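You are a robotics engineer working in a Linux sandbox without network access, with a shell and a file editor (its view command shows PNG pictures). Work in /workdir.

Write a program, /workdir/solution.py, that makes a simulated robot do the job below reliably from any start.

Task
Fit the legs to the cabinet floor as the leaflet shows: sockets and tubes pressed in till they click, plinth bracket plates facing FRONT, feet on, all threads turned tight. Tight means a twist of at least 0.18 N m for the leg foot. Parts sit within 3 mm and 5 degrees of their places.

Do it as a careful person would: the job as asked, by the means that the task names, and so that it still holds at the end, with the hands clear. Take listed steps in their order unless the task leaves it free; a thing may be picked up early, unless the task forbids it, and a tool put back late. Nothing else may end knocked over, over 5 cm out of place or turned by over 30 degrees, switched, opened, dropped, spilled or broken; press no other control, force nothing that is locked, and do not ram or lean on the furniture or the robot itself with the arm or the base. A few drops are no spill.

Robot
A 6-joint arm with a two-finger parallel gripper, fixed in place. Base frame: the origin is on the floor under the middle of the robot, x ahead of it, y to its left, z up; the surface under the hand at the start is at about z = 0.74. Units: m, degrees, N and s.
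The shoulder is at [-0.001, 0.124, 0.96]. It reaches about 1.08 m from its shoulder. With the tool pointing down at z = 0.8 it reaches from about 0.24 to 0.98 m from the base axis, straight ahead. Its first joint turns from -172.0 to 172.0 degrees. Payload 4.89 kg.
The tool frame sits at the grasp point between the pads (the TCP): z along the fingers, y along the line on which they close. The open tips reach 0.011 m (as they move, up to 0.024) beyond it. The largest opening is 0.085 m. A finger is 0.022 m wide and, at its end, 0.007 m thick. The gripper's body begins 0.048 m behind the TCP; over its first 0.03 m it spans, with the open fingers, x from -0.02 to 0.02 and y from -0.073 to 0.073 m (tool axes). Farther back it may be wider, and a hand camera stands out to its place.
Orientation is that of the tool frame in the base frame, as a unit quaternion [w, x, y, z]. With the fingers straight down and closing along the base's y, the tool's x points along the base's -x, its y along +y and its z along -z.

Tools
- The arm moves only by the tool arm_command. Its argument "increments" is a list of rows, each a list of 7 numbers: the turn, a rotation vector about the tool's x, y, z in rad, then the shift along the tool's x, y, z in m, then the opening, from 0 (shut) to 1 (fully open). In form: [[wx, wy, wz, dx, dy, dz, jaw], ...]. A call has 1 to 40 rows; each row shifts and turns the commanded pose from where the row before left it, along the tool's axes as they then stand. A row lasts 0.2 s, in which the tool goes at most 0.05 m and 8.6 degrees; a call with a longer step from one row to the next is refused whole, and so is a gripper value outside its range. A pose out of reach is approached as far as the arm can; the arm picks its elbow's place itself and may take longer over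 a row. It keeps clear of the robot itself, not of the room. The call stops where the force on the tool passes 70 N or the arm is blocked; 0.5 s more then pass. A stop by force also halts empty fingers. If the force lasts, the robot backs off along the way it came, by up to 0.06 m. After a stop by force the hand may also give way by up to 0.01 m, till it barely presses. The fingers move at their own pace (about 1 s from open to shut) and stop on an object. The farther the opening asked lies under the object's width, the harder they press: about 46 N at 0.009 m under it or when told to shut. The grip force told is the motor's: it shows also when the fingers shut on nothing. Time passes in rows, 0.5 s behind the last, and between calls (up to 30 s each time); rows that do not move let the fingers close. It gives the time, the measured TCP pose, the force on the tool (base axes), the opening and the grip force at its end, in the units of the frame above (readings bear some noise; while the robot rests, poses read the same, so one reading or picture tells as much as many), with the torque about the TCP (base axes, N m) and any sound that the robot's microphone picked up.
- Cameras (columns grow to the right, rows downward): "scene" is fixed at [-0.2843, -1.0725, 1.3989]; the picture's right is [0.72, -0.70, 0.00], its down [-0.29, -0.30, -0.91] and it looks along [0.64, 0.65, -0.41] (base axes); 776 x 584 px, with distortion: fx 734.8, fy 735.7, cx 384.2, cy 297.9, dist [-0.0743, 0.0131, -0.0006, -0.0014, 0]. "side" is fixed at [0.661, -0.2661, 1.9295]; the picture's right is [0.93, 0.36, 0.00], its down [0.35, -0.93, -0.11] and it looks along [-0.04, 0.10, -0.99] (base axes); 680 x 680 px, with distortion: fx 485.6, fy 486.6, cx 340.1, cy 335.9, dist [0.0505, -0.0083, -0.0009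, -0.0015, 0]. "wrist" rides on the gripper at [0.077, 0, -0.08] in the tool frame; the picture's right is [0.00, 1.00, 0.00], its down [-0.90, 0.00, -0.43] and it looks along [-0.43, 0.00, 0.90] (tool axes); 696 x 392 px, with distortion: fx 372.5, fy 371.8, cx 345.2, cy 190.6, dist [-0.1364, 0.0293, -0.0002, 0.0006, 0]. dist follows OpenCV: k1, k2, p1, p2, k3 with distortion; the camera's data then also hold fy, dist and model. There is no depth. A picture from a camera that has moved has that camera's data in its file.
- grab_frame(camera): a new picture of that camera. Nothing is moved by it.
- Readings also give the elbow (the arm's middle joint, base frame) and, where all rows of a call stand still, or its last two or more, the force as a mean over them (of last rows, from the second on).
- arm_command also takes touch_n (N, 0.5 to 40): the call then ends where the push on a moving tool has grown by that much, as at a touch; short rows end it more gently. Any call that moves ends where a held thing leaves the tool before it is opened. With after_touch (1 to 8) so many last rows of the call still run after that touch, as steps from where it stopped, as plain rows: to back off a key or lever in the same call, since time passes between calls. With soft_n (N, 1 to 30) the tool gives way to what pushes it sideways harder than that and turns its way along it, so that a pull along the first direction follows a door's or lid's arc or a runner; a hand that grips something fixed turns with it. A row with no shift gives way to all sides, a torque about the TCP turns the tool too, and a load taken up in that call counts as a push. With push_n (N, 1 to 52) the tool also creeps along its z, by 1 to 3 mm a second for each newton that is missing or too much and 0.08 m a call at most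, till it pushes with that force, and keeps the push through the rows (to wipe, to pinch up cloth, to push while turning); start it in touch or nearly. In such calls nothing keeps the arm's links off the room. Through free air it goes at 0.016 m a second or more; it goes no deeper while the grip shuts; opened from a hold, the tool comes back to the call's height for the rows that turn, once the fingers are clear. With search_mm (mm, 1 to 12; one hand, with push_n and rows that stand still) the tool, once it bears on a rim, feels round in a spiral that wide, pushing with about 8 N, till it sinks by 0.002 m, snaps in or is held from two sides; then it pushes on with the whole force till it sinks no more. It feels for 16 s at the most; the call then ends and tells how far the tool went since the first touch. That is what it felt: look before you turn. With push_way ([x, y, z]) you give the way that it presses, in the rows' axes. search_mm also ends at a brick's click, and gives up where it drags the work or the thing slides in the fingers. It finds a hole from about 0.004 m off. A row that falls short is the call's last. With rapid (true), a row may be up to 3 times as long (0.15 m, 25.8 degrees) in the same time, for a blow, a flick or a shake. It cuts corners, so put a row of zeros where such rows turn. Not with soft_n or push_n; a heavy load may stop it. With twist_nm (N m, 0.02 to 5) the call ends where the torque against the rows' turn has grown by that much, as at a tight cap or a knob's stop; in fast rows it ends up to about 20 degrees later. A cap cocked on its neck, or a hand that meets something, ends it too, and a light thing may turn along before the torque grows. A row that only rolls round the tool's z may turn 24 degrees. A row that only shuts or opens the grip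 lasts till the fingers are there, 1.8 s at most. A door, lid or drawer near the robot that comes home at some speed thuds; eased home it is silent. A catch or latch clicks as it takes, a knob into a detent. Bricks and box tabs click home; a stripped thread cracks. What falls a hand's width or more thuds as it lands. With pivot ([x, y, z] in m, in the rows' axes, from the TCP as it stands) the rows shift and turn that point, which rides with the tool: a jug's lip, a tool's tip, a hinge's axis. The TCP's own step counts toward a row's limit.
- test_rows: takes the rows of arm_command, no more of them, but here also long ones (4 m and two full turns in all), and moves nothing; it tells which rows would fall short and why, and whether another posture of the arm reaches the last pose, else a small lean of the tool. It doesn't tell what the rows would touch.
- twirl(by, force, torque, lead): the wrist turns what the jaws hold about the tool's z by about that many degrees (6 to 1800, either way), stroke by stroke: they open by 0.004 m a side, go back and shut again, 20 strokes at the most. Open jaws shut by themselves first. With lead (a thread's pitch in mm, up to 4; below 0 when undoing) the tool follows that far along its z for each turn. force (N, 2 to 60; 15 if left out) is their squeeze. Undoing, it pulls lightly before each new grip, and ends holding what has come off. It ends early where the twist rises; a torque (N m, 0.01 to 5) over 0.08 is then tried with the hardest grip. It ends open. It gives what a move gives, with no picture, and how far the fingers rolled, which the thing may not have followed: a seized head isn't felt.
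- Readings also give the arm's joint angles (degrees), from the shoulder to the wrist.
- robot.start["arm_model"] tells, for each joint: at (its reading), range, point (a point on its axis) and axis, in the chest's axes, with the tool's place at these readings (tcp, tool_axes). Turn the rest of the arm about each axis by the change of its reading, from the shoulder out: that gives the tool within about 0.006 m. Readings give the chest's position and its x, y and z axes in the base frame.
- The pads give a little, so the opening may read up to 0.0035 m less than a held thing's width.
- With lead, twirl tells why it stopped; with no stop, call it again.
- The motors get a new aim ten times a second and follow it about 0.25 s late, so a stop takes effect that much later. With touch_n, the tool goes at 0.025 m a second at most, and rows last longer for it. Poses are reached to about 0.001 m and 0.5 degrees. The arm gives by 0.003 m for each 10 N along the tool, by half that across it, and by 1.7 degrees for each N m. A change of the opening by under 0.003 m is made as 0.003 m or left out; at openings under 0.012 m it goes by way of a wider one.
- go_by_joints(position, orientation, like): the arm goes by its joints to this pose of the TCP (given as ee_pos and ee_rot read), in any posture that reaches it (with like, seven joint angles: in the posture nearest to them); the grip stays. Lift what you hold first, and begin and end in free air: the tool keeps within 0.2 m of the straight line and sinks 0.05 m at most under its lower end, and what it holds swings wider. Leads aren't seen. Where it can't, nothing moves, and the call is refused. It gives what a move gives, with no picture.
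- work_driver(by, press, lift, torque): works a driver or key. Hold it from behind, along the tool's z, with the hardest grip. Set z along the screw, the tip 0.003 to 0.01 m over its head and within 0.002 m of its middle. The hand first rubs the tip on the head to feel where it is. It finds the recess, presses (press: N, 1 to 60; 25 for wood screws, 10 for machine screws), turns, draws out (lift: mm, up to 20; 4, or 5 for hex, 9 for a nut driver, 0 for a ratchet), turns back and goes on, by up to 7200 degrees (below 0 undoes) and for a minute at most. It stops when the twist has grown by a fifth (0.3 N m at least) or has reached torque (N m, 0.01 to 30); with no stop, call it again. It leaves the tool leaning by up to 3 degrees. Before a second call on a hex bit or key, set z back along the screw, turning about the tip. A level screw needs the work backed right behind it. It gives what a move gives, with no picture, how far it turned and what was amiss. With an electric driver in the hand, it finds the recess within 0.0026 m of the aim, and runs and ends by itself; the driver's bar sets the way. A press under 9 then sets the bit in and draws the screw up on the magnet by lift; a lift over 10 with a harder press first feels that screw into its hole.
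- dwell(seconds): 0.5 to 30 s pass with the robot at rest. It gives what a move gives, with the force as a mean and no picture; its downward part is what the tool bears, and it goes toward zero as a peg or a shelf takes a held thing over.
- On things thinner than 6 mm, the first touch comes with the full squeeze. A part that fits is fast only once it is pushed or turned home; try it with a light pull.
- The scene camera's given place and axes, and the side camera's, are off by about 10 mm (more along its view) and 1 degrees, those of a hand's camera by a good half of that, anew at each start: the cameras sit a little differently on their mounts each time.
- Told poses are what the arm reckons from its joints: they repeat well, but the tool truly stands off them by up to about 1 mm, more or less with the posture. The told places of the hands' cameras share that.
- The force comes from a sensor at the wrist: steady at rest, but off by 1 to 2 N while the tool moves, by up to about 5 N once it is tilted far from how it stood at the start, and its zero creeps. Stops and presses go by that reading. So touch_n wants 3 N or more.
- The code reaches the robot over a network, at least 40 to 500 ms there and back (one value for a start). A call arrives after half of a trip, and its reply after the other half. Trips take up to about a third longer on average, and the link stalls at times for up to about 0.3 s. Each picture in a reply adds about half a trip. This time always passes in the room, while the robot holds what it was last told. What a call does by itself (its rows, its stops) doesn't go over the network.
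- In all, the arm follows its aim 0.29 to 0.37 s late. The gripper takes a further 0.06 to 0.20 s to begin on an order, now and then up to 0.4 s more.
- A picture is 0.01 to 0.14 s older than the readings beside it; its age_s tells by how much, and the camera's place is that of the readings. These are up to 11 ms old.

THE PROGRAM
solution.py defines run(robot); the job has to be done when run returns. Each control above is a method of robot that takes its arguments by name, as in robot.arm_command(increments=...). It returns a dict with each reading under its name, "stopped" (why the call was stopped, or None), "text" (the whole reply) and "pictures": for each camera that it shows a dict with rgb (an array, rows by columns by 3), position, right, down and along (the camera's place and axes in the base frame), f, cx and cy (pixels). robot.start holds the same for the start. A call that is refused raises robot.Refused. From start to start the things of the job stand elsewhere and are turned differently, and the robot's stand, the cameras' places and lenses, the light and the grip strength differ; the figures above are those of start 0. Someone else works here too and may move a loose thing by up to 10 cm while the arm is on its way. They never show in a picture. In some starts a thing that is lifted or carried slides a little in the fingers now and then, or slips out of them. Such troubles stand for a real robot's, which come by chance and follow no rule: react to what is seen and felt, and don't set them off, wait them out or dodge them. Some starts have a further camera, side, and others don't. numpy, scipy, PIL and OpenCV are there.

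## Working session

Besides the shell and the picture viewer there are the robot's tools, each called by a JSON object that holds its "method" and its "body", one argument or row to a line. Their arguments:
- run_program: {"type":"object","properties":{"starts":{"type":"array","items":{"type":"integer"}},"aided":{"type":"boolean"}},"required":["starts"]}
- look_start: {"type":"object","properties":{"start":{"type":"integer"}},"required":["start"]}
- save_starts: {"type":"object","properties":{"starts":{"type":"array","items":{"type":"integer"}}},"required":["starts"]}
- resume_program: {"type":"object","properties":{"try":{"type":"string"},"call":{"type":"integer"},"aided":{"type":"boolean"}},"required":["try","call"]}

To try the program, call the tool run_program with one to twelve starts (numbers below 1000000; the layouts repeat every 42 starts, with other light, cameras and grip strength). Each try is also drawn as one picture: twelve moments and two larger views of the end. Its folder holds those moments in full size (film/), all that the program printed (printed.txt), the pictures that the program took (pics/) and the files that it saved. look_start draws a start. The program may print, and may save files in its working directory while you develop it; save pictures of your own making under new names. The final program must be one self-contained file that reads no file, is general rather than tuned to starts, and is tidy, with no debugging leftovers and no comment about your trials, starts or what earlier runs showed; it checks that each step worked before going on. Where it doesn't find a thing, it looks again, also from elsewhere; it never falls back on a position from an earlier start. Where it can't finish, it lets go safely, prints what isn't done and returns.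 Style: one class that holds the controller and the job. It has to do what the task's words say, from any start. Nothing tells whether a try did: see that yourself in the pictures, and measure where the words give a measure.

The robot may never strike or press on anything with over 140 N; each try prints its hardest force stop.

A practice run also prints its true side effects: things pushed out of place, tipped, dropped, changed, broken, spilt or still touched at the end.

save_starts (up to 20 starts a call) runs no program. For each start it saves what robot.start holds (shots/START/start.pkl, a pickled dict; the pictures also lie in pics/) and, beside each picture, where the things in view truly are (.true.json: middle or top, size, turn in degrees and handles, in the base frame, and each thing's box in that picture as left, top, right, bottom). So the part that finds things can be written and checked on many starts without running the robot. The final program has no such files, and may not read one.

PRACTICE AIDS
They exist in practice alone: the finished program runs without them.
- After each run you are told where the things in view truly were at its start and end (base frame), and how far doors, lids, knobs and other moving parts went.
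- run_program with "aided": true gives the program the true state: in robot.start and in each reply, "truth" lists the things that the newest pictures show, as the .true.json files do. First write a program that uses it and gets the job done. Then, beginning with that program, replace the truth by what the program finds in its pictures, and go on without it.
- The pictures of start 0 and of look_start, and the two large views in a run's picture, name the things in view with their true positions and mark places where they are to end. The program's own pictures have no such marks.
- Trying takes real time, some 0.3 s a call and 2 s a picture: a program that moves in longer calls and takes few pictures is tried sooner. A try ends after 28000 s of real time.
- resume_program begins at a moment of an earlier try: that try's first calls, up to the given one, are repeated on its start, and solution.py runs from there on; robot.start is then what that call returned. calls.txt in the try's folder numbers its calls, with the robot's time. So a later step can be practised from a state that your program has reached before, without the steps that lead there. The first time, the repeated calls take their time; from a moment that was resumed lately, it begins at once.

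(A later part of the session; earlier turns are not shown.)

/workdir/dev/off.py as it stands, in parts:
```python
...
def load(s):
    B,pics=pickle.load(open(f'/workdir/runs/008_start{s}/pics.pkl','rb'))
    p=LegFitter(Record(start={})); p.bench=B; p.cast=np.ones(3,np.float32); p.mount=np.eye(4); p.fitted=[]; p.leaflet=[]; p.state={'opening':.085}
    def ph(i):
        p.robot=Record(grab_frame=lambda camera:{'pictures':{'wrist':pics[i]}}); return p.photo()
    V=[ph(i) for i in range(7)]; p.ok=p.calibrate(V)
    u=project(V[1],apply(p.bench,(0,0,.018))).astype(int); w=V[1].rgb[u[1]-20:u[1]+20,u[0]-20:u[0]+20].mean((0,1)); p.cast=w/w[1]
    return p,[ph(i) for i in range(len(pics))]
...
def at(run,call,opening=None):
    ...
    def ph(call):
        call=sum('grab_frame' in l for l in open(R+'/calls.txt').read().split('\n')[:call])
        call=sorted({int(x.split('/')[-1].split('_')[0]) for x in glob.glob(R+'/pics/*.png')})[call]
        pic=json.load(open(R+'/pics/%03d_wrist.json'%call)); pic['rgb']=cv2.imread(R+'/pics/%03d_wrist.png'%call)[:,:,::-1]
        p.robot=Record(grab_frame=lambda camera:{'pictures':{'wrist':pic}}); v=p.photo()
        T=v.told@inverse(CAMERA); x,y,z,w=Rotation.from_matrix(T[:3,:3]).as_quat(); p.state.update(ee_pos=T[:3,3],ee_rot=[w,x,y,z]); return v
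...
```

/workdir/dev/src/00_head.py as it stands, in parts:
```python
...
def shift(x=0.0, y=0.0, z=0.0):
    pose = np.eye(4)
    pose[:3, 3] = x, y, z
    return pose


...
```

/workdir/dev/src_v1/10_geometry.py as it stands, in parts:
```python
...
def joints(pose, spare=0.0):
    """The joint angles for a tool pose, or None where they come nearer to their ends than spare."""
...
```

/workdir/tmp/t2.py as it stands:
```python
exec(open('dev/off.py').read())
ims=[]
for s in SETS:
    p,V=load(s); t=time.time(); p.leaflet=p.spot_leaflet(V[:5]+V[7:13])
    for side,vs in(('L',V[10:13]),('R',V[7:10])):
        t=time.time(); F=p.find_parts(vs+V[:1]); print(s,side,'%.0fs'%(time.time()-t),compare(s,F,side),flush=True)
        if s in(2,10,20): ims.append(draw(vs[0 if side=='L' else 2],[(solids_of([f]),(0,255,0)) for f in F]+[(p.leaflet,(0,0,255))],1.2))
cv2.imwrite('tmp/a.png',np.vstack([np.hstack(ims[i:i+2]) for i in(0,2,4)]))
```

```bash
cd /workdir && cat dev/src/45_look* dev/src/50_plan*; ls runs; cat dev/lg.sh; cat tmp/t4.py
```

```text
    # ----------------------------------------------------------------------------- looking

    def look(self, eye, target, spin=0):
        """A picture of the target from near the eye (bench frame), as a list: empty if out of reach."""
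        eye, target, things = apply(self.bench, eye), apply(self.bench, target), self.surroundings()
        for pull, more in product((0, 0.04, -0.04, 0.08, -0.08, 0.14, 0.2, 0.3), (0, 20, -20, 180, 90, -90)):
            camera = shift(*eye + pull * inward(eye))
            along = unit(target - camera[:3, 3])
            right = unit(np.cross((self.bench @ turn("z", spin + more))[:3, 0], along))
            camera[:3, :3] = np.c_[right, np.cross(along, right), along]
            tool = camera @ inverse(CAMERA)
            if self.room(things, finger_balls(FULL_OPEN), [tool], 0.1) > 0.02 and self.route(tool):
                self.travel(tool)
                self.set_jaw(FULL_OPEN)
                return [self.photo()]
        return []

    def sightings(self):
        """Rough bench frames: from the fixed cameras, then places all round the robot to look at."""
        for camera in self.robot.start["pictures"]:
            picture = self.robot.grab_frame(camera=camera)["pictures"][camera]
            yield self.spot_floor(self.prepare(picture, np.eye(4)))
        for pan in (0, 45, -45):
            yield turn("z", pan) @ shift(0.65, 0, TABLE)

    def adopt(self, bench):
        """Takes the bench frame for good, leaving room for a leaflet that has not been seen yet."""
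        if bench is not None:
            self.bench, self.leaflet = bench, placed([box((0.2, 0.46), (-0.32, 0.32), (0, 0.27))], bench)
        return bench is not None

    def find_bench(self):
        for bench in self.sightings():
            views = self.look((-0.08, 0, 0.55), (0.02, 0, 0)) if self.adopt(bench) else []
            if not views or not self.adopt(self.spot_floor(views[0])):
                continue
            spots = project(views[0], apply(self.bench, circle(0.06, FLOOR[2])))
            white = np.array([np.median(sample(channel, spots)) for channel in cv2.split(views[0].rgb)])
            self.cast = self.cast * white / white[1]
            for eye, spin in (((0, 0), -135), ((-0.1, 0.1), -45), ((-0.1, -0.1), 45), ((0, 0), 135)):
                views += self.look((*eye, 0.46), (0, 0, 0), spin)
            for side in (1, -1):
                views += self.look((-0.08, -0.135 - 0.07 * side, 0.2), (*HOLES[3], FLOOR[2]), 90 * side)
            if self.calibrate(views):
                self.floor = self.bench @ shift(z=FLOOR[2])
                self.leaflet = self.spot_leaflet(views[1:5]) or self.leaflet
                return self.sweep()
        raise RuntimeError("the cabinet floor was not found")

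    def belied(self, part, views, least):
        """Whether a view shows that the part does not lie where it is thought to."""
        return any(agrees is not None and agrees < least for agrees in (self.shows(view, part) for view in views))

    def take_stock(self, views):
        """Renews what is known of the loose parts, as far as the views show their places."""
        found = self.find_parts(views) if views else []
        for part in self.loose:
            same = [new for new in found if gap(new.pose, part.pose) < 0.03]
            for new in same:
                new.misses = part.misses
            best = max((new.weight for new in same), default=0)
            if best < 0.6 * part.weight and not self.belied(part, views, 0.75):
                found = [new for new in found if gap(new.pose, part.pose) >= 0.03] + [part]
        self.loose = found

    def sweep(self):
        """Looks over the whole bench."""
        self.take_stock([view for y in np.linspace(-0.5, 0.5, 8)
                         for view in self.look((0, 0.9 * y, 0.45), (0.02, y, 0), 90 * np.sign(y))])
        self.unsure = False

    def look_around(self, place):
        """Looks at a place from three sides."""
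        target = apply(inverse(self.bench), place[:3, 3]) * [1, 1, 0]
        self.take_stock([view for spin in (-75, 0, 75)
                         for view in self.look(target + apply(turn("z", spin), (-0.09, 0, 0.36)), target, spin)])

    def confirm(self, part):
        """Measures the part from close by; tells whether it and its neighbours lie as was thought."""
        view = self.photo()
        if any(gap(other.pose, part.pose) < 0.2 and self.belied(other, [view], 0.3) for other in self.loose):
            return False
        pose, _ = self.locate(part, part.views + [view])
        _, share = self.fit(PARTS[part.kind], pose, [view], np.array(LYING_SLACK) / 20, 0.001)
        pose = self.right_way_round(part.kind, pose, [view], 0.01)
        unchanged = gap(pose, part.pose) < 0.005 and lean(inverse(pose) @ part.pose) < 8
        part.pose = pose
        return unchanged and share > 0.6 and not self.belied(part, [view], 0.75)

    def track_floor(self, view):
        """Follows the floor within the play that its cleats leave it."""
        parts = solids_of(self.fitted + self.loose) + (placed(solids_of([self.held]), self.tool) if self.held else [])
        view = Record(**{**vars(view), "hidden": np.maximum(view.hidden, cover(view, parts, 6))})
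        floor, share = self.fit(FLOOR_TOP, self.floor, [view], (0.001, 0.001, 0.00001, 0.01, 0.01, 0.3), 0.004)
        if share > 0.6:
            for part in self.fitted:
                part.pose = floor @ inverse(self.floor) @ part.pose
            self.floor = floor

    def measure_held(self, view):
        """Measures how the part sits in the fingers."""
        held, tool, best = self.held, self.tool, (0.4, None)
        pinch = shift(z=tip_reach(held.width) - 0.01)
        for tilt, slid in product((0, 12, -12, 25, -25, 45, -45), (0, 0.008)):
            start = tool @ shift(z=slid) @ pinch @ turn("y", tilt) @ inverse(pinch) @ held.pose
            slack = (0.006, 0.001, 0.004, 0.5, 3, 8 if held.kind == "bracket" else 0.5)
            pose, share = self.fit(PARTS[held.kind], start, [view], slack, 0.006, tool)
            score = share * self.mean_likeness(held.kind, pose, view) - 0.002 * twist(pose, tool @ held.pose)
            best = max(best, (score, pose), key=lambda found: found[0])
            if best[0] > 0.68:
                break
        if best[1] is None:
            raise RuntimeError(f"the {held.kind} does not sit in the fingers as it was taken")
        held.pose = inverse(tool) @ best[1]

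    # ---------------------------------------------------------------------------- planning

    def seat(self, kind, leg):
        return self.floor @ shift(*HOLES[leg], PARTS[kind].seat)

    def best_grasp(self, part, aim, admit, skew=0):
        """The best grasp of the part, or None.

        aim: how the part is to stand afterward. admit(grip, width) gives the further cost of a
        grip, or None where it is of no use. skew: how far the closing jaws are to swivel the part.
        """
        poses, widths, costs = grips(part.kind)
        start = swivelled(part.pose if part.kind == "bracket" else levelled(part.pose), skew)
        tools = start @ poses
        tilts = np.degrees(np.arccos(-np.array([tools[:, 2, 2], (aim @ poses)[:, 2, 2]]).clip(-1, 1)))
        costs = costs + ((tilts / 45) ** 2).sum(0) + (tools[:, 2, 1] / 0.4) ** 2 + 100 * (tilts.max(0) > 66)
        costs += 2 * ramp(np.abs(unit((poses @ CAMERA)[:, :3, 3])[:, 2]), 0.9, 0.97) * (part.kind == "foot")
        around, top = gathered(self.obstacles(part)), gathered(placed([TOP], self.bench))
        lying, gripped = (gathered(placed(PARTS[part.kind].solids, pose)) for pose in (part.pose, start))
        best = Record(cost=50)
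        for index in np.argsort(costs):
            tool, width = tools[index], widths[index]
            if costs[index] >= best.cost:
                break
            q, shut = joints(tool, 0.07), finger_balls(width + 0.004)
            if q is None or min(clearance(top, shut, tool) - 0.0005, clearance(gripped, shut, tool)) < 0.0012:
                continue
            if self.room(around, shut, [tool, shift(z=LIFT * (part.leg is None)) @ tool], 0.07) < 0.001:
                continue
            way = [tool @ shift(z=-back) for back in (0, 0.01, 0.025, 0.045, STAND_OFF)]
            free, play = max((min(play, self.room(around, finger_balls(width + 2 * play), way, 0.07)), play)
                             for play in ((0.025,) if skew else (0.009, 0.0055, 0.003)))
            cost = (costs[index] + 4 * ramp(free, 0.009, 0) ** 2 + 0.03 * abs(q[5]) + ramp(q[2], 0.6, 0.1)
                    + 2 * ramp(clearance(top, shut, tool), 0.004, 0.001))
            tips = finger_balls(width + 2 * play)
            if free < 0.001 or cost >= best.cost or min(self.room(solids, tips, way) for solids in (lying, top)) < 0.001:
                continue
            further = admit(poses[index], width)
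            if further is not None and cost + further < best.cost:
                best = Record(part=part, grip=poses[index], reach=inverse(part.pose) @ tool, width=width,
                              opening=width + 2 * play, cost=cost + further, free=free)
        return best if best.cost < 50 else None

    def setting(self, kind, grip, width, place, things):
        """The best pose of the part at the place, turned about the upright, and its cost; or None."""
        tips, options = finger_balls(width + RELEASE), []
        spare, needed = (0.04, -0.001) if self.held else (0.12, 0.002)
        for yaw in range(0, 360, 10):
            pose = swivelled(place, yaw)
            q = joints(pose @ grip, spare)
            if q is not None:
                strain = 0.03 * abs(q[5]) + 0.1 * abs(q[2] - 1.5) + 0.1 * abs(q[4] - 1.57)
                strain += 0.4 * bool(self.held and twist(self.tool, pose @ grip) > 6)
                options.append((strain + (0.6 + abs(wrapped(yaw)) / 200) * (kind == "bracket" and yaw > 0), pose))
        best = Record(cost=50)
        for cost, pose in sorted(options, key=lambda option: option[0]):
            if cost >= best.cost - 0.3:
                break
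            tool = pose @ grip
            way = [tool, tool @ shift(z=-0.025), tool @ shift(z=-0.05), shift(z=PARTS[kind].entry + HOVER) @ tool]
            if self.room(things, tips, way, spare) > needed:
                cost += 2 * ramp(self.room(things, HAND_BALLS, [tool]), 0.015, 0)
                best = min(best, Record(cost=cost, pose=pose), key=lambda option: option.cost)
        return best if best.cost < 50 else None

    def plan_move(self, part, place, skew=0):
        """The best grasp that takes the part to the place in one go, or None."""
        things, known = gathered(self.obstacles(part) + placed([TOP], self.bench)), {}

        def admit(grip, width):
            alike = tuple(grip[2 if lean(place) < 1 and part.kind != "bracket" else slice(3)].round(4).flat)
            if alike not in known:
                known[alike] = self.setting(part.kind, grip, width, place, things)
            return known[alike] and known[alike].cost

        return self.best_grasp(part, place, admit, skew)

    def lay_bys(self, kind):
        """The poses in which a part may be put down on a clear spot within easy reach."""
        spots = apply(self.bench, np.mgrid[-0.34:0.3:0.02, -0.54:0.55:0.02, :1].reshape(3, -1).T)
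        free = np.min([distance(solid, spots + [0, 0, 0.01]) for solid in self.obstacles()], axis=0)
        away = np.abs(np.hypot(*(spots - SHOULDER).T[:2]) - 0.58)
        spot = shift(*spots[np.argmax(np.minimum(free, 0.13) - 0.2 * away)])
        return [spot @ shift(z=resting_height(kind, rest)) @ rest for rest in PARTS[kind].relays]

    def plan_fetch(self, kind, place):
        """The best grasp of a loose part of the kind, for the place or else for a lay-by; or None."""
        parts, best = [part for part in self.loose if part.kind == kind], Record(cost=50)
        ways = [(0, place, 0)] + [(4 + lean(pose) / 60, pose, 0) for pose in self.lay_bys(kind)]
        if kind == "tube":
            ways += [(cost + abs(skew) / 10, pose, skew) for cost, pose, _ in ways for skew in (20, -20, 40, -40)]
        for (cost, pose, skew), part in product(sorted(ways, key=lambda way: way[0]), parts):
            in_the_way = (np.abs(apply(inverse(self.bench), part.pose[:3, 3]))[:2] < FLOOR[:2] / 2).all()
            cost += 2 * part.misses - 10 * in_the_way
            grasp = cost < best.cost and (not skew or 60 < lean(part.pose) < 120) and self.plan_move(part, pose, skew)
            if grasp and grasp.cost + cost < best.cost:
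                best, grasp.cost = grasp, grasp.cost + cost
        return best if best.cost < 50 else None
003_start1
004_start1
005_start1
006_start1
007_start1
008_start10
008_start14
008_start17
008_start2
008_start20
008_start21
008_start22
008_start23
008_start26
008_start29
008_start5
008_start8
009_start1
009_start2
010_start1
011_start1
012_start1
013_start0
013_start1
013_start2
013_start3
014_start10
014_start11
014_start13
014_start17
014_start2
014_start21
014_start5
014_start8
#!/bin/bash
# lg.sh run from_call to_call
awk -v a=$2 -v b=$3 '$1=="."{c=$2} c>=a&&c<=b' /workdir/runs/$1/log.txt | sed 's/^   //; s/stopped in row/row/; s/the force on the tool changed by as much.*/touch/; s/, / /g; s/\[0\./[./; s/ 0\./ ./g; s/-0\./-./g' | tr -d "'" | cut -c1-${4:-170}
exec(open('dev/off.py').read())
rng=np.random.default_rng(0)
for s in map(int,sys.argv[1:]):
    p=LegFitter(Record(start={})); p.bench=tbench(s); p.floor=p.bench@shift(z=.018)
    p.leaflet=placed(LEAFLET,p.bench@shift(.21,.02 if s==16 else -.03))
    if s in SETS:
        q,V=load(s); p.leaflet=q.spot_leaflet(V[:5]+V[7:13]); p.loose=tparts(s,q,V)
    else:
        p.loose=tparts(s)
        for f in p.loose:
            if f.kind=='foot' and f.t['tilt']>5: f.pose[2,3]=.764
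    o=[]; t0=time.time()
    for kind in PARTS:
        for leg in (FRONT_LEGS if kind=='bracket' else range(4)):
            g=p.plan_fetch(kind,p.seat(kind,leg)@shift(z=PARTS[kind].loose))
            if not g: o.append('FAIL '+kind); continue
            f=g.part
            if g.cost>3: o.append('%s%d c%.1f t%d/%d f%d o%d'%(kind[0],lean(f.pose),g.cost,180-lean(f.pose@g.reach),180-lean(g.grip),g.free*1e3,g.opening*1e3))
            p.loose=[x for x in p.loose if x is not f]; p.fitted.append(Record(kind=kind,pose=p.seat(kind,leg)))
    print(s,'%ds'%(time.time()-t0),' | '.join(o),flush=True)
```

```bash
cd /workdir && ls runs/014_start13 | grep -v '^d0' | head -50; grep -n -v '^   \.' runs/014_start13/log.txt | tail -40 | cut -c1-260
```

```text
calls.txt
film
film.png
log.txt
pics
printed.txt
s0000_step.pkl
s0031_step.pkl
s0059_step.pkl
s0087_step.pkl
s0126_step.pkl
s0173_step.pkl
s0202_step.pkl
s0276_step.pkl
s0346_noplan.pkl
s0346_step.pkl
s0400_noplan.pkl
s0722_step.pkl
solution.py
528:plan tube 8s lean 89 cost 9.7 tilt 15/89 free 6.1 w34 o84
531:confirm False [-0.6, 0.0, -0.0] 0 shows 0.77 ERR [-7.9, -0.2, -0.0] tilt 90/91
536:stock 3 3 2s b0(113,-241)1694 b0(69,-372)1418 f0(121,-472)1680 f0(197,-300)1570 f0(-235,-107)1119 f66(-178,-355)1109 t90(43,307)0
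537:plan tube 9s lean 90 cost 9.7 tilt 15/89 free 6.1 w34 o84
540:confirm False [-0.1, -0.1, 0.0] 0 shows 0.77 ERR [-8.0, -0.3, -0.0] tilt 90/91
545:stock 3 3 2s b0(113,-241)1694 b0(69,-372)1418 f0(121,-472)1680 f0(197,-300)1570 f0(-235,-107)1119 f66(-178,-355)1109 t90(43,307)0
546:plan tube 9s lean 90 cost 9.7 tilt 15/89 free 6.1 w34 o84
549:confirm False [0.1, 0.1, 0.0] 0 shows 0.77 ERR [-7.9, -0.2, -0.0] tilt 90/91
554:stock 3 3 2s b0(113,-241)1694 b0(69,-372)1418 f0(121,-472)1680 f0(197,-300)1570 f0(-235,-107)1119 f66(-178,-355)1109 t89(42,307)389
555:plan tube 8s lean 89 cost 9.8 tilt 15/89 free 10.0 w34 o84
558:confirm False [2.2, 0.3, -0.3] 4 shows 0.81 ERR [-6.7, -0.3, -0.3] tilt 91/91
563:stock 3 3 2s b0(113,-241)1694 b0(69,-372)1418 f0(121,-472)1680 f0(197,-300)1570 f0(-235,-107)1119 f66(-178,-355)1109 t90(44,307)0
564:plan tube 8s lean 90 cost 9.8 tilt 15/89 free 9.2 w34 o84
567:confirm False [0.3, -0.0, -0.4] 2 shows 0.82 ERR [-6.4, -0.4, -0.7] tilt 90/91
572:stock 3 3 2s b0(113,-241)1694 b0(69,-372)1418 f0(121,-472)1680 f0(197,-300)1570 f0(-235,-107)1119 f66(-178,-355)1109 t89(45,307)0
573:TROUBLE the tube is never where it was seen ['press_in', 'bring', 'take']
582:stock 8 3 15s b0(113,-241)1756 b0(69,-372)1534 f0(121,-472)1732 f0(197,-300)1622 f0(-235,-107)1109 f66(-177,-356)1023 t86(42,307)507
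583:plan tube 8s lean 86 cost 9.8 tilt 26/59 free 2.7 w34 o84
586:confirm False [3.9, 0.1, 0.0] 2 shows 0.87 ERR [-5.0, -0.2, -0.5] tilt 88/91
591:stock 3 3 2s b0(113,-241)1756 b0(69,-372)1534 f0(121,-472)1732 f0(197,-300)1622 f0(-235,-107)1109 f66(-177,-356)1023 t88(46,307)0
592:plan tube 6s lean 88 cost 8.7 tilt 28/59 free 5.0 w34 o84
595:confirm False [1.4, -0.6, 0.9] 6 shows 0.88 ERR [-3.6, -0.8, 0.3] tilt 94/91
600:stock 3 3 2s b0(113,-241)1756 b0(69,-372)1534 f0(121,-472)1732 f0(197,-300)1622 f0(-235,-107)1109 f66(-177,-356)1023 t88(51,307)2491
601:plan tube 6s lean 88 cost 9.1 tilt 28/59 free 4.1 w34 o84
604:confirm True [0.1, 0.3, -0.8] 5 shows 0.96 ERR [0.2, -0.1, -0.9] tilt 90/91
612:TROUBLE the arm did not reach its aim ['press_in', 'bring', 'take', 'pinch', 'move']
623:stock 8 3 14s b0(113,-241)1735 b0(69,-372)1505 f0(121,-472)1715 f0(197,-300)1585 f0(-235,-107)1139 f66(-178,-356)1069 t89(49,283)2403
624:plan tube 8s lean 89 cost 11.6 tilt 15/89 free 6.1 w34 o84
627:confirm True [0.7, -0.1, -0.2] 0 shows 0.95 ERR [0.4, -0.2, -0.2] tilt 90/90
633:held tube [-2.9, -0.7, 2.4] 3.6 [0.94] like 0.94 ERR [0.2, -0.1, -0.2] tilt 93/94
634:floor [-0.1, 0.2] 0.18 0.0 
643:stock 3 3 1s b0(113,-241)1735 b0(69,-372)1505 f0(121,-472)1715 f0(197,-300)1585 f0(-235,-107)1139 f66(-178,-356)1069 t89(-278,479)2683
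644:plan tube 3s lean 89 cost 5.6 tilt 0/89 free 9.0 w34 o52
647:confirm True [0.3, 0.2, -0.1] 0 shows 0.96 ERR [0.8, -0.6, -0.1] tilt 90/90
652:held tube [-2.3, -0.5, 1.9] 1.3 [0.86] like 0.96 ERR [0.6, 1.2, -1.0] tilt 91/90
653:floor [-0.1, 0.2] 0.18 0.0 
662:stock 3 3 1s b0(113,-241)1735 b0(69,-372)1505 f0(121,-472)1715 f0(197,-300)1585 f0(-235,-107)1139 f66(-178,-356)1069 t89(-281,477)2596
663:plan tube 3s lean 89 cost 5.3 tilt 29/59 free 6.1 w34 o84
665:TROUBLE there is no clear way for the arm ['press_in', 'bring', 'take', 'travel']
666:===== withdrawing call 722
```

```bash
cd /workdir && sed -n '600,680p' runs/014_start13/log.txt | cut -c1-230; cat runs/014_start13/printed.txt; (python3 tmp/t2.py > tmp/t2.out 2>&1 &)
```

```text
stock 3 3 2s b0(113,-241)1756 b0(69,-372)1534 f0(121,-472)1732 f0(197,-300)1622 f0(-235,-107)1109 f66(-177,-356)1023 t88(51,307)2491
plan tube 6s lean 88 cost 9.1 tilt 28/59 free 4.1 w34 o84
   . 655 t1785 1  [0.7037, 0.2774, 1.0071] F [-1.0, 0.5, -1.3] M [-0.13, -0.11, 0.02] o 0.0848 0.0   
   . 656 t1790 20  [0.76, 0.3724, 0.8392] F [-1.7, 0.9, -0.3] M [-0.19, -0.17, 0.15] o 0.0848 0.0   
confirm True [0.1, 0.3, -0.8] 5 shows 0.96 ERR [0.2, -0.1, -0.9] tilt 90/91
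   . 658 t1795 20 {'touch_n': 6} [0.742, 0.3441, 0.7716] F [-1.0, 1.0, -0.7] M [-0.19, -0.07, 0.13] o 0.0848 0.1   
   . 659 t1798 1  [0.7415, 0.3438, 0.7715] F [-0.8, 0.9, -1.0] M [-0.22, -0.13, 0.21] o 0.0044 37.6   
   . 660 t1799 3  [0.7415, 0.3438, 0.7715] F [-0.7, 0.7, -0.8] M [-0.18, -0.12, 0.19] o 0.0044 37.6   
   . 661 t1801 1  [0.7416, 0.344, 0.7718] F [-1.4, 1.1, -0.8] M [-0.21, -0.11, 0.15] o 0.084 0.1   
   . 662 t1802 6  [0.7573, 0.363, 0.8106] F [-1.4, 0.7, -0.6] M [-0.15, -0.13, 0.1] o 0.084 0.0   REACH
   . 663 t1803 4  [0.7565, 0.3629, 0.8124] F [-1.0, 1.1, -1.3] M [-0.24, -0.05, 0.11] o 0.084 0.0   REACH
   . 664 t1805 4  [0.7566, 0.3641, 0.8147] F [-1.5, 0.7, -1.1] M [-0.21, -0.15, 0.12] o 0.084 0.1   REACH
TROUBLE the arm did not reach its aim ['press_in', 'bring', 'take', 'pinch', 'move']
   . 665 t1813 37  [0.6621, -0.4956, 1.0877] F [-0.2, 0.1, -0.5] M [-0.01, -0.01, -0.01] o 0.084 0.0   
   . 666 t1814 3  [0.6578, -0.4953, 1.0886] F [0.0, -0.2, -0.8] M [0.05, -0.02, 0.02] o 0.084 0.1   
   . 667 t1815 1  [0.6578, -0.4953, 1.0885] F [-0.4, -0.3, -0.5] M [0.05, -0.05, 0.01] o 0.084 0.0   
   . 669 t1818 10  [0.6697, -0.365, 1.0879] F [-0.2, -0.1, -0.5] M [0.02, -0.03, -0.02] o 0.084 0.1   
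   . 671 t1822 11  [0.6693, -0.2343, 1.0869] F [-0.2, 0.3, -0.4] M [-0.03, -0.01, -0.02] o 0.084 0.0   
   . 673 t1825 10  [0.6697, -0.1018, 1.086] F [-0.5, -0.1, -0.5] M [0.0, -0.05, -0.03] o 0.084 0.1   
   . 675 t1832 28  [0.669, 0.1013, 1.085] F [-1.2, -0.5, -1.1] M [-0.02, -0.16, 0.07] o 0.084 0.1   
   . 677 t1834 10  [0.668, 0.232, 1.0862] F [-1.2, -0.3, -1.1] M [-0.03, -0.2, 0.07] o 0.084 0.0   
   . 679 t1838 12  [0.6683, 0.3643, 1.0883] F [-1.3, -0.4, -1.4] M [-0.05, -0.18, 0.07] o 0.084 0.0   
   . 681 t1841 10  [0.6569, 0.4935, 1.0889] F [-1.0, -1.2, -1.2] M [0.06, -0.17, 0.07] o 0.084 0.0   
stock 8 3 14s b0(113,-241)1735 b0(69,-372)1505 f0(121,-472)1715 f0(197,-300)1585 f0(-235,-107)1139 f66(-178,-356)1069 t89(49,283)2403
plan tube 8s lean 89 cost 11.6 tilt 15/89 free 6.1 w34 o84
   . 683 t1864 1  [0.6569, 0.4935, 1.0888] F [-1.3, -1.3, -1.5] M [0.07, -0.23, 0.08] o 0.084 0.0   
   . 684 t1868 17  [0.7433, 0.2931, 0.8438] F [-0.6, 1.1, 0.5] M [-0.21, -0.1, 0.04] o 0.084 0.0   
confirm True [0.7, -0.1, -0.2] 0 shows 0.95 ERR [0.4, -0.2, -0.2] tilt 90/90
   . 686 t1873 19 {'touch_n': 6} [0.728, 0.3013, 0.7718] F [-0.3, 1.1, 0.7] M [-0.19, -0.06, 0.03] o 0.084 0.1   
   . 687 t1876 1  [0.7299, 0.3005, 0.7748] F [4.3, -0.8, 5.1] M [-0.12, -0.11, 0.56] o 0.0353 39.0   
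   . 688 t1878 6  [0.7271, 0.3014, 0.8016] F [-0.2, 1.2, -1.1] M [-0.17, -0.01, 0.0] o 0.0323 40.0   
   . 689 t1880 3  [0.7306, 0.3007, 0.8046] F [-0.5, 1.0, -0.8] M [-0.16, -0.05, 0.03] o 0.0323 39.7   
   . 690 t1885 25  [0.3955, 0.4985, 0.8201] F [-0.7, 1.1, -0.3] M [-0.2, -0.08, 0.04] o 0.0323 40.2   
held tube [-2.9, -0.7, 2.4] 3.6 [0.94] like 0.94 ERR [0.2, -0.1, -0.2] tilt 93/94
floor [-0.1, 0.2] 0.18 0.0 
   . 692 t1887 3  [0.3945, 0.4943, 0.822] F [-0.3, 1.0, -1.0] M [-0.15, -0.02, 0.04] o 0.0323 40.3   
   . 693 t1890 12 {'touch_n': 4} [0.3948, 0.4944, 0.7752] F [0.0, 1.4, 0.3] M [-0.22, -0.01, 0.07] o 0.0323 40.2   
   . 694 t1892 1  [0.3948, 0.4944, 0.7752] F [-0.2, 1.1, 0.2] M [-0.18, -0.02, 0.05] o 0.0433 0.1   
   . 695 t1894 8  [0.4049, 0.4869, 0.8235] F [-0.3, 1.0, -0.4] M [-0.17, -0.02, 0.02] o 0.0433 0.0   
   . 696 t1900 26  [0.3769, 0.5077, 1.006] F [0.1, 0.5, -0.7] M [-0.09, 0.03, -0.01] o 0.0433 0.1   
   . 697 t1902 1  [0.3769, 0.5076, 1.0059] F [-0.3, 0.9, -0.7] M [-0.14, -0.03, -0.01] o 0.0853 0.1   
   . 699 t1906 14  [0.3541, 0.4792, 1.0068] F [-0.6, 1.4, -0.5] M [-0.24, -0.05, 0.03] o 0.0853 0.1   
   . 701 t1909 14  [0.3762, 0.4497, 1.0064] F [-1.0, 0.3, -1.1] M [-0.1, -0.14, 0.03] o 0.0853 0.1   
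stock 3 3 1s b0(113,-241)1735 b0(69,-372)1505 f0(121,-472)1715 f0(197,-300)1585 f0(-235,-107)1139 f66(-178,-356)1069 t89(-278,479)2683
plan tube 3s lean 89 cost 5.6 tilt 0/89 free 9.0 w34 o52
   . 703 t1915 1  [0.3762, 0.4497, 1.0064] F [-1.3, 0.4, -0.9] M [-0.11, -0.17, 0.04] o 0.0525 0.1   
   . 704 t1918 11  [0.3926, 0.4987, 0.8431] F [-0.1, 0.5, -0.4] M [-0.11, 0.01, 0.02] o 0.0525 0.1   
confirm True [0.3, 0.2, -0.1] 0 shows 0.96 ERR [0.8, -0.6, -0.1] tilt 90/90
   . 706 t1923 19 {'touch_n': 6} [0.3926, 0.4989, 0.7687] F [-0.9, 0.2, -0.1] M [-0.06, -0.1, 0.02] o 0.0525 0.1   
   . 707 t1925 1  [0.3925, 0.4989, 0.7689] F [-0.7, -0.1, 0.3] M [-0.03, -0.05, 0.02] o 0.0336 41.0   
   . 708 t1927 6  [0.3925, 0.4988, 0.799] F [-0.6, 0.5, -1.3] M [-0.1, -0.08, -0.03] o 0.0336 40.9   
   . 709 t1928 4  [0.3918, 0.4998, 0.8154] F [-0.4, 0.0, -1.6] M [-0.03, -0.06, -0.03] o 0.0336 40.9   
held tube [-2.3, -0.5, 1.9] 1.3 [0.86] like 0.96 ERR [0.6, 1.2, -1.0] tilt 91/90
floor [-0.1, 0.2] 0.18 0.0 
   . 711 t1930 3  [0.3904, 0.4972, 0.8178] F [-0.6, 0.6, -1.0] M [-0.12, -0.08, -0.02] o 0.0336 40.8   
   . 712 t1934 13 {'touch_n': 4} [0.3906, 0.497, 0.7702] F [-0.6, 0.1, 0.6] M [-0.1, -0.06, 0.02] o 0.0336 40.5   
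   . 713 t1935 1  [0.3905, 0.497, 0.7699] F [-0.5, 0.2, -0.5] M [-0.04, -0.06, 0.0] o 0.0443 0.1   
   . 714 t1937 8  [0.3897, 0.4962, 0.8194] F [-0.4, 0.3, -1.2] M [-0.08, -0.05, -0.05] o 0.0443 0.0   
   . 715 t1943 25  [0.3764, 0.5083, 1.0067] F [0.0, 0.5, -0.5] M [-0.11, -0.01, -0.01] o 0.0443 0.1   
   . 716 t1945 1  [0.3764, 0.5083, 1.0067] F [-0.4, 0.6, -0.2] M [-0.12, -0.07, -0.01] o 0.0853 0.1   
   . 718 t1949 14  [0.3534, 0.4791, 1.0063] F [-0.2, 1.2, -0.2] M [-0.19, -0.02, 0.02] o 0.0853 0.0   
   . 720 t1953 14  [0.3771, 0.4492, 1.006] F [-0.8, 0.5, -1.0] M [-0.14, -0.1, 0.03] o 0.0853 0.0   
stock 3 3 1s b0(113,-241)1735 b0(69,-372)1505 f0(121,-472)1715 f0(197,-300)1585 f0(-235,-107)1139 f66(-178,-356)1069 t89(-281,477)2596
plan tube 3s lean 89 cost 5.3 tilt 29/59 free 6.1 w34 o84
   . 722 t1958 1  [0.3771, 0.4492, 1.006] F [-0.6, 0.7, -0.8] M [-0.16, -0.08, 0.02] o 0.0853 0.0   
TROUBLE there is no clear way for the arm ['press_in', 'bring', 'take', 'travel']
===== withdrawing call 722
   . 723 t1964 28  [0.4665, -0.0003, 1.0909] F [-0.3, 0.6, -0.3] M [-0.12, -0.02, -0.02] o 0.0853 0.1   
   . 724 t1965 1  [0.4665, -0.0003, 1.0909] F [-0.4, 0.6, -0.7] M [-0.12, -0.03, -0.02] o 0.0853 0.1   
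front left socket: the hand ran into something
rear right tube: the tube slipped out of the grip
front left tube: the fingers met something on their way to a part
front right tube: the tube slipped out of the grip
front right tube: the tube is never where it was seen
front right tube: the tube is never where it was seen
front right tube: the tube is never where it was seen
front right tube: the arm did not reach its aim
front right tube: there is no clear way for the arm
Not done: front right tube, front left bracket, front right bracket, rear left foot, rear right foot, front left foot, front right foot, tightening the rear left foot, tightening the rear right foot, tightening the front left foot, tightening the front right foot, checking the front left bracket, checking the front right bracket
real 1674 s, clock 1965, calls 724
```

```bash
cd /workdir && sed -n '655,668p;715,730p' runs/014_start13/calls.txt | cut -c1-400; cat dev/off.py
```

```text
655 1785.3 s arm_command
656 1790.1 s arm_command
657 1790.3 s grab_frame
658 1795.3 s arm_command
659 1797.5 s arm_command
660 1798.9 s arm_command
661 1801.0 s arm_command
662 1802.4 s arm_command
663 1803.4 s arm_command
664 1804.6 s arm_command
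665 1812.8 s arm_command
666 1814.3 s arm_command
667 1815.3 s arm_command
668 1815.5 s grab_frame
715 1943.2 s arm_command
716 1944.8 s arm_command
717 1945.0 s grab_frame
718 1948.7 s arm_command
719 1948.8 s grab_frame
720 1952.6 s arm_command
721 1952.7 s grab_frame
722 1957.5 s arm_command
723 1964.0 s arm_command
724 1965.0 s arm_command
import pickle,sys,time
sys.path.insert(0,'/workdir/tmp'); from truth import things
S='/workdir/dev/src/'
exec(''.join(open(f).read() for f in sorted(__import__('glob').glob(S+'[0-7]*.py'))))
def tbench(s):
    S=[t for t in things(s) if t['name']=='leg socket']; c=np.mean([t['centre'][:2] for t in S],0)
    return shift(*c,TABLE)@turn('z',S[0]['yaw']+90)@shift(.06,-.32)
def load(s):
    B,pics=pickle.load(open(f'/workdir/runs/008_start{s}/pics.pkl','rb'))
    p=LegFitter(Record(start={})); p.bench=B; p.cast=np.ones(3,np.float32); p.mount=np.eye(4); p.fitted=[]; p.leaflet=[]; p.state={'opening':.085}
    def ph(i):
        p.robot=Record(grab_frame=lambda camera:{'pictures':{'wrist':pics[i]}}); return p.photo()
    V=[ph(i) for i in range(7)]; p.ok=p.calibrate(V)
    u=project(V[1],apply(p.bench,(0,0,.018))).astype(int); w=V[1].rgb[u[1]-20:u[1]+20,u[0]-20:u[0]+20].mean((0,1)); p.cast=w/w[1]
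    return p,[ph(i) for i in range(len(pics))]
SETS=(2,5,8,10,14,17,20,21,22,23,26,29)
def draw(view,items,sc=2):
    im=cv2.resize((255*(view.rgb[:,:,::-1].clip(0,255)/255)**.7).astype(np.uint8),None,fx=sc,fy=sc,interpolation=cv2.INTER_CUBIC)
    for solids,col in items:
        pts,_=outline(view,solids)
        for u in ((project(view,pts)+.5)*sc-.5).round().astype(int):
            if 0<=u[0]<im.shape[1] and 0<=u[1]<im.shape[0]: im[u[1],u[0]]=col
    return im
def compare(s,found,side):
    B=tbench(s); T=[t for t in things(s) if t['name'].split()[0] in('leg','plinth')]; o=[]
    for f in found:
        t=min(T,key=lambda t:np.linalg.norm(f.pose[:3,3]-t['centre'])); c=f.pose[:3,3]-(.0055*f.pose[:3,0] if f.kind=='bracket' else 0)
        d=(c-t['centre'])*1e3; t['hit']=1; da=lean(f.pose)-t['tilt']
        if f.kind=='bracket': da=wrapped(heading(f.pose)-t['yaw']-90)
        bad=f.kind not in t['name'] or np.linalg.norm(d)>3.5 or abs(da)>6
        o.append('%s%d/%.1f'%(f.kind[0],f.weight,0)+(' BAD%s%d'%(d.round(),da) if bad else ''))
    for t in T:
        if 'hit' not in t and (t['name'] in('leg tube','leg socket'))==(side=='L'): o.append('MISS '+t['name']+str(t['tilt']))
    return ' '.join(o)
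def tparts(s,p=None,V=None):
    out=[]
    for t in things(s):
        k=t['name'].split()[-1]
        if k not in PARTS: continue
        P=shift(*t['centre'])
        if k=='bracket': P=P@turn('z',t['yaw']+90)@shift(.0055)
        elif k=='tube': P=P@turn('z',t['yaw'])@turn('y',t['tilt'])
        elif t['tilt']>5 and p:
            inner=np.vstack([apply(x.pose,.88*x.points[::6]) for x in PARTS[k].solids])
            P=max((P@turn('z',a)@turn('y',t['tilt']) for a in range(0,360,5)),key=lambda Q:p.coloured(V[7:10],apply(Q,inner),'grey').mean())
        out.append(Record(kind=k,pose=P,t=t,misses=0,leg=None))
    return out
import json,glob
def at(run,call,opening=None):
    R='/workdir/runs/'+run; f=[x for x in sorted(glob.glob(R+'/s*.pkl')) if int(x.split('/')[-1][1:5])<=call][-1]
    p=LegFitter(Record(start={})); vars(p).update(pickle.load(open(f,'rb')))
    import re
    L=[l for l in open(R+'/log.txt') if l.startswith('   .') and int(l.split()[1])<=call][-1]
    p.state={'opening':float(re.search(r' o (\S+)',L).group(1))}
    def ph(call):
        call=sum('grab_frame' in l for l in open(R+'/calls.txt').read().split('\n')[:call])
        call=sorted({int(x.split('/')[-1].split('_')[0]) for x in glob.glob(R+'/pics/*.png')})[call]
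        pic=json.load(open(R+'/pics/%03d_wrist.json'%call)); pic['rgb']=cv2.imread(R+'/pics/%03d_wrist.png'%call)[:,:,::-1]
        p.robot=Record(grab_frame=lambda camera:{'pictures':{'wrist':pic}}); v=p.photo()
        T=v.told@inverse(CAMERA); x,y,z,w=Rotation.from_matrix(T[:3,:3]).as_quat(); p.state.update(ee_pos=T[:3,3],ee_rot=[w,x,y,z]); return v
    p.ph=ph
    return p
```

```bash
cd /workdir && cat > tmp/r13.py <<'E'
exec(open('dev/off.py').read())
p=at('014_start13',657); v=p.ph(657); T=p.tool
print(T.round(3)); 
for b in (0,0.02,0.04,0.075): print(b, np.degrees(joints(T@shift(z=b))).round(1))
E
python3 tmp/r13.py; python3 - <<'E'
import pickle
s=pickle.load(open('/workdir/shots/0/start.pkl','rb'))
print(s['arm_model'])
print(s.keys())
E
```

```text
[[-0.477 -0.838 -0.264  0.76 ]
 [-0.733  0.545 -0.406  0.372]
 [ 0.484 -0.    -0.875  0.839]
 [ 0.     0.     0.     1.   ]]
0 [ 23.   72.   17.8  65.1 105.7 -30.5]
0.02 [ 22.7  69.1  26.2  70.8 105.8 -30.8]
0.04 [ 22.3  67.3  32.4  75.3 106.  -31.1]
0.075 [ 21.7  65.5  40.8  82.  106.2 -31.8]
{'at': [26.29, -15.53, 0.0, 120.51, 104.96, 89.96, 26.31], 'range': [[-170.0, 170.0], [-95.0, 112.0], [0.0, 0.0], [2.0, 164.0], [-66.0, 273.0], [-170.0, 170.0], [-175.0, 175.0]], 'point': [[0.06, 0.0, 0.0], [-0.0011, 0.1237, 0.0], [-0.0011, 0.1237, 0.0], [-0.0451, -0.0441, 0.4095], [0.2944, 0.1236, 0.3082], [0.2381, 0.2375, 0.3082], [0.3277, 0.2818, 0.2081]], 'axis': [[0.0, 0.0, 1.0], [-0.443, 0.8965, 0.0], [0.0, 0.0, 0.0], [-0.443, 0.8965, 0.0], [0.443, -0.8965, 0.0], [-0.8965, -0.443, 0.0004], [-0.0006, 0.0004, -1.0]], 'slides': [False, False, False, False, False, False, False], 'tcp': [0.3276, 0.2819, 0.0661], 'tool_axes': [[-1.0, 0.0003, 0.0006], [0.0003, 1.0, 0.0004], [-0.0006, 0.0004, -1.0]]}
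dict_keys(['stopped', 'text', 'clock', 'ee_pos', 'ee_rot', 'wrist_force', 'moment', 'opening', 'finger_force', 'joint angles', 'elbow', 'chest position', 'chest axes', 'pictures', 'arm_model'])
```

```bash
cd /workdir && for s in 2 5 8 10 11 17 21; do echo "-- $s"; grep -E 'BRACKET|=====.*(bracket|left foot|right foot)' runs/014_start$s/log.txt | sed 's/===== //; s/BRACKET/B/; s/ call//; s/tightening the/T/; s/checking the/C/; s/front /f/; s/rear /r/' | sed -E 's/\[([0-9.-]+), ([0-9.-]+), [0-9.]+\]/y\2/' | tr '\n' ';' | cut -c1-700; echo; done; grep -h -i 'limit\|blocked' runs/01[34]*/log.txt | cut -c1-220; cat tmp/t2.out | cut -c1-200
```

```text
-- 2
fleft bracket 259;B 269 y-0.065 None -> -91.0;fright bracket 275;B 285 y-0.335 None -> -87.0;rleft foot 291;rright foot 345;fleft foot 397;B 416 y-0.062 -91.0 -> -109.0;fright foot 450;B 489 y-0.337 -87.0 -> -78.0;T rleft foot 536;T rright foot 555;T fleft foot 573;B 586 y-0.062 -109.0 -> -114.0;T fright foot 591;B 604 y-0.336 -78.0 -> -83.0;C fleft bracket 609;B 619 y-0.065 -114.0 -> -89.0;C fright bracket 626;B 635 y-0.335 -83.0 -> -91.0;

-- 5
fleft bracket 321;B 332 y0.435 None -> -47.0;fright bracket 338;B 348 y0.244 None -> -48.0;rleft foot 354;rright foot 406;fleft foot 458;fright foot 510;B 571 y0.244 -48.0 -> -43.0;T rleft foot 575;T rright foot 594;T fleft foot 609;B 613 y0.435 -47.0 -> -42.0;B 622 y0.436 -42.0 -> -47.0;T fright foot 624;B 637 y0.244 -43.0 -> -48.0;C fleft bracket 639;C fright bracket 644;

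-- 8
fleft bracket 292;B 304 y0.035 None -> -89.0;fright bracket 311;B 322 y-0.234 None -> -97.0;B 333 y-0.234 -97.0 -> -90.0;rleft foot 340;rright foot 392;fleft foot 473;fright foot 526;B 536 y-0.236 -90.0 -> -72.0;T rleft foot 582;T rright foot 598;T fleft foot 613;B 626 y0.036 -89.0 -> -94.0;T fright foot 632;B 643 y-0.235 -72.0 -> -77.0;C fleft bracket 650;C fright bracket 667;B 675 y-0.235 -77.0 -> -82.0;B 676 y-0.234 -82.0 -> -91.0;

-- 10
fleft bracket 542;B 551 y0.611 None -> -46.0;fright bracket 557;B 570 y0.418 None -> -41.0;rleft foot 589;rright foot 669;B 679 y0.418 -41.0 -> -46.0;fleft foot 725;fright foot 780;B 790 y0.417 -46.0 -> -14.0;T rleft foot 836;T rright foot 853;T fleft foot 871;B 903 y0.61 -46.0 -> -51.0;B 924 y0.61 -51.0 -> -56.0;T fright foot 927;B 939 y0.417 -14.0 -> -19.0;C fleft bracket 944;B 954 y0.61 -56.0 -> -45.0;C fright bracket 961;B 970 y0.42 -19.0 -> -45.0;

-- 11
fleft bracket 275;B 286 y0.434 None -> -44.0;fright bracket 292;B 303 y0.243 None -> -47.0;rleft foot 309;rright foot 361;fleft foot 413;B 464 y0.433 -44.0 -> -39.0;fright foot 468;T rleft foot 573;T rright foot 592;T fleft foot 608;B 621 y0.434 -39.0 -> -44.0;T fright foot 623;B 636 y0.243 -47.0 -> -52.0;C fleft bracket 640;C fright bracket 645;B 654 y0.244 -52.0 -> -45.0;

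-- 17
fleft bracket 337;B 348 y0.576 None -> -48.0;fright bracket 366;B 381 y0.386 None -> -41.0;rleft foot 399;rright foot 451;fleft foot 504;fright foot 556;B 575 y0.385 -41.0 -> -46.0;T rleft foot 609;T rright foot 628;T fleft foot 646;B 714 y0.576 -48.0 -> -53.0;B 732 y0.577 -53.0 -> -59.0;T fright foot 734;B 748 y0.386 -46.0 -> -51.0;C fleft bracket 753;B 763 y0.575 -59.0 -> -45.0;C fright bracket 770;B 779 y0.386 -51.0 -> -46.0;

-- 21
fleft bracket 311;B 322 y0.611 None -> -42.0;fright bracket 328;B 340 y0.42 None -> -43.0;rleft foot 346;rright foot 408;fleft foot 471;B 481 y0.612 -42.0 -> -56.0;B 497 y0.612 -56.0 -> -50.0;fright foot 543;B 554 y0.423 -43.0 -> -64.0;B 570 y0.421 -64.0 -> -58.0;T rleft foot 626;T rright foot 645;T fleft foot 660;B 672 y0.612 -50.0 -> -55.0;T fright foot 677;B 689 y0.421 -58.0 -> -63.0;B 694 y0.422 -63.0 -> -68.0;C fleft bracket 696;B 706 y0.611 -55.0 -> -44.0;C fright bracket 713;B 722 y0.421 -68.0 -> -44.0;

   . 135 t333 4 {'push_n': 34} [0.584, -0.0643, 0.7852] F [-0.4, -0.4, 1.5] M [0.03, -0.09, 0.02] o 0.0428 44.3 snap stopped in row 3: the force on the tool passed its limit at 70 N (the  
   . 109 t264 4 {'push_n': 34} [0.3882, 0.4378, 0.7855] F [1.1, 0.6, 0.5] M [0.04, 0.11, -0.02] o 0.044 48.1 snap stopped in row 3: the force on the tool passed its limit at 70 N (the  
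   . 108 t262 6  [0.584, 0.135, 0.7851] F [0.1, 0.0, 0.5] M [0.12, -0.15, 0.07] o 0.0441 39.9 snap stopped in row 4: the force on the tool passed its limit at 70 N (the  
   . 55 t164 7  [0.4035, 0.7365, 0.7847] F [-0.4, -1.6, 1.8] M [0.24, 0.17, 0.02] o 0.0431 40.6 snap stopped in row 5: the force on the tool passed its limit at 70 N (the  
2 L 7s t2635/0.0 t2558/0.0 s1971/0.0 s1893/0.0 s1874/0.0 s1793/0.0 t1189/0.0 t1078/0.0
2 R 6s b1713/0.0 f1820/0.0 b1570/0.0 f1481/0.0 s1356/0.0 s1324/0.0 s1334/0.0 s1297/0.0 f1473/0.0 f1242/0.0
5 L 8s t2952/0.0 t2747/0.0 s1983/0.0 s1923/0.0 s1853/0.0 t1794/0.0 s1727/0.0 t1529/0.0
5 R 5s b1926/0.0 f1941/0.0 b1673/0.0 f1512/0.0 f1461/0.0 s1316/0.0 s1323/0.0 f1290/0.0 s1286/0.0 s1259/0.0
8 L 6s t2235/0.0 s1747/0.0 s1713/0.0 s1612/0.0 s1582/0.0 t1310/0.0 t1105/0.0 t884/0.0
8 R 6s f1668/0.0 b1607/0.0 f1489/0.0 b1419/0.0 s1170/0.0 f1404/0.0 s1149/0.0 s1143/0.0 s1130/0.0 MISS leg foot0
10 L 7s s1956/0.0 s1892/0.0 s1887/0.0 s1751/0.0 t1534/0.0 t1321/0.0 t1206/0.0 t1300/0.0
10 R 6s b1739/0.0 b1628/0.0 f1864/0.0 f1515/0.0 f1349/0.0 f1669/0.0 s1192/0.0 s1182/0.0 s1137/0.0 s1119/0.0
14 L 6s t2377/0.0 t2705/0.0 s1719/0.0 s1620/0.0 s1598/0.0 s1538/0.0 t1283/0.0 t1158/0.0
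14 R 7s b1944/0.0 b1827/0.0 f1816/0.0 s1146/0.0 s1145/0.0 s1129/0.0 s1096/0.0 f1071/0.0 f952/0.0 f630/0.0
17 L 7s t2342/0.0 t2824/0.0 s1964/0.0 s1840/0.0 s1816/0.0 s1548/0.0 t1381/0.0 t1227/0.0
17 R 6s b1752/0.0 b1663/0.0 f1478/0.0 f1190/0.0 s1195/0.0 s1177/0.0 s1166/0.0 f1269/0.0 s1132/0.0 f1075/0.0
20 L 8s t2805/0.0 t2431/0.0 s1997/0.0 s1901/0.0 s1861/0.0 s1629/0.0 t1288/0.0 t1258/0.0
20 R 9s b1719/0.0 b1704/0.0 f1291/0.0 f1348/0.0 f1254/0.0 s1217/0.0 s1205/0.0 f1411/0.0 s1185/0.0 s1179/0.0
21 L 9s t2754/0.0 s2002/0.0 s1994/0.0 s1907/0.0 s1840/0.0 t1735/0.0 t1180/0.0 t965/0.0
21 R 8s b1759/0.0 f1462/0.0 f1462/0.0 b1414/0.0 f1447/0.0 s1231/0.0 s1253/0.0 s1191/0.0 s1184/0.0 f1173/0.0
22 L 8s t2828/0.0 t2289/0.0 t2564/0.0 s1861/0.0 s1748/0.0 s1673/0.0 s1432/0.0 t860/0.0
22 R 6s b1862/0.0 f1589/0.0 f1543/0.0 s1121/0.0 s1110/0.0 s1074/0.0 s1074/0.0 f1436/0.0 f1080/0.0 MISS plinth bracket0
23 L 8s t2909/0.0 t2802/0.0 t2540/0.0 t2740/0.0 s1694/0.0 s1647/0.0 s1616/0.0 s1536/0.0
23 R 7s b1787/0.0 f1645/0.0 b1390/0.0 s1126/0.0 s1113/0.0 s1089/0.0 s1061/0.0 f719/0.0 f1189/0.0 f400/0.0
26 L 8s t2534/0.0 t2642/0.0 s1793/0.0 s1700/0.0 s1603/0.0 s1518/0.0 t1135/0.0 t884/0.0 f388/0.0
```

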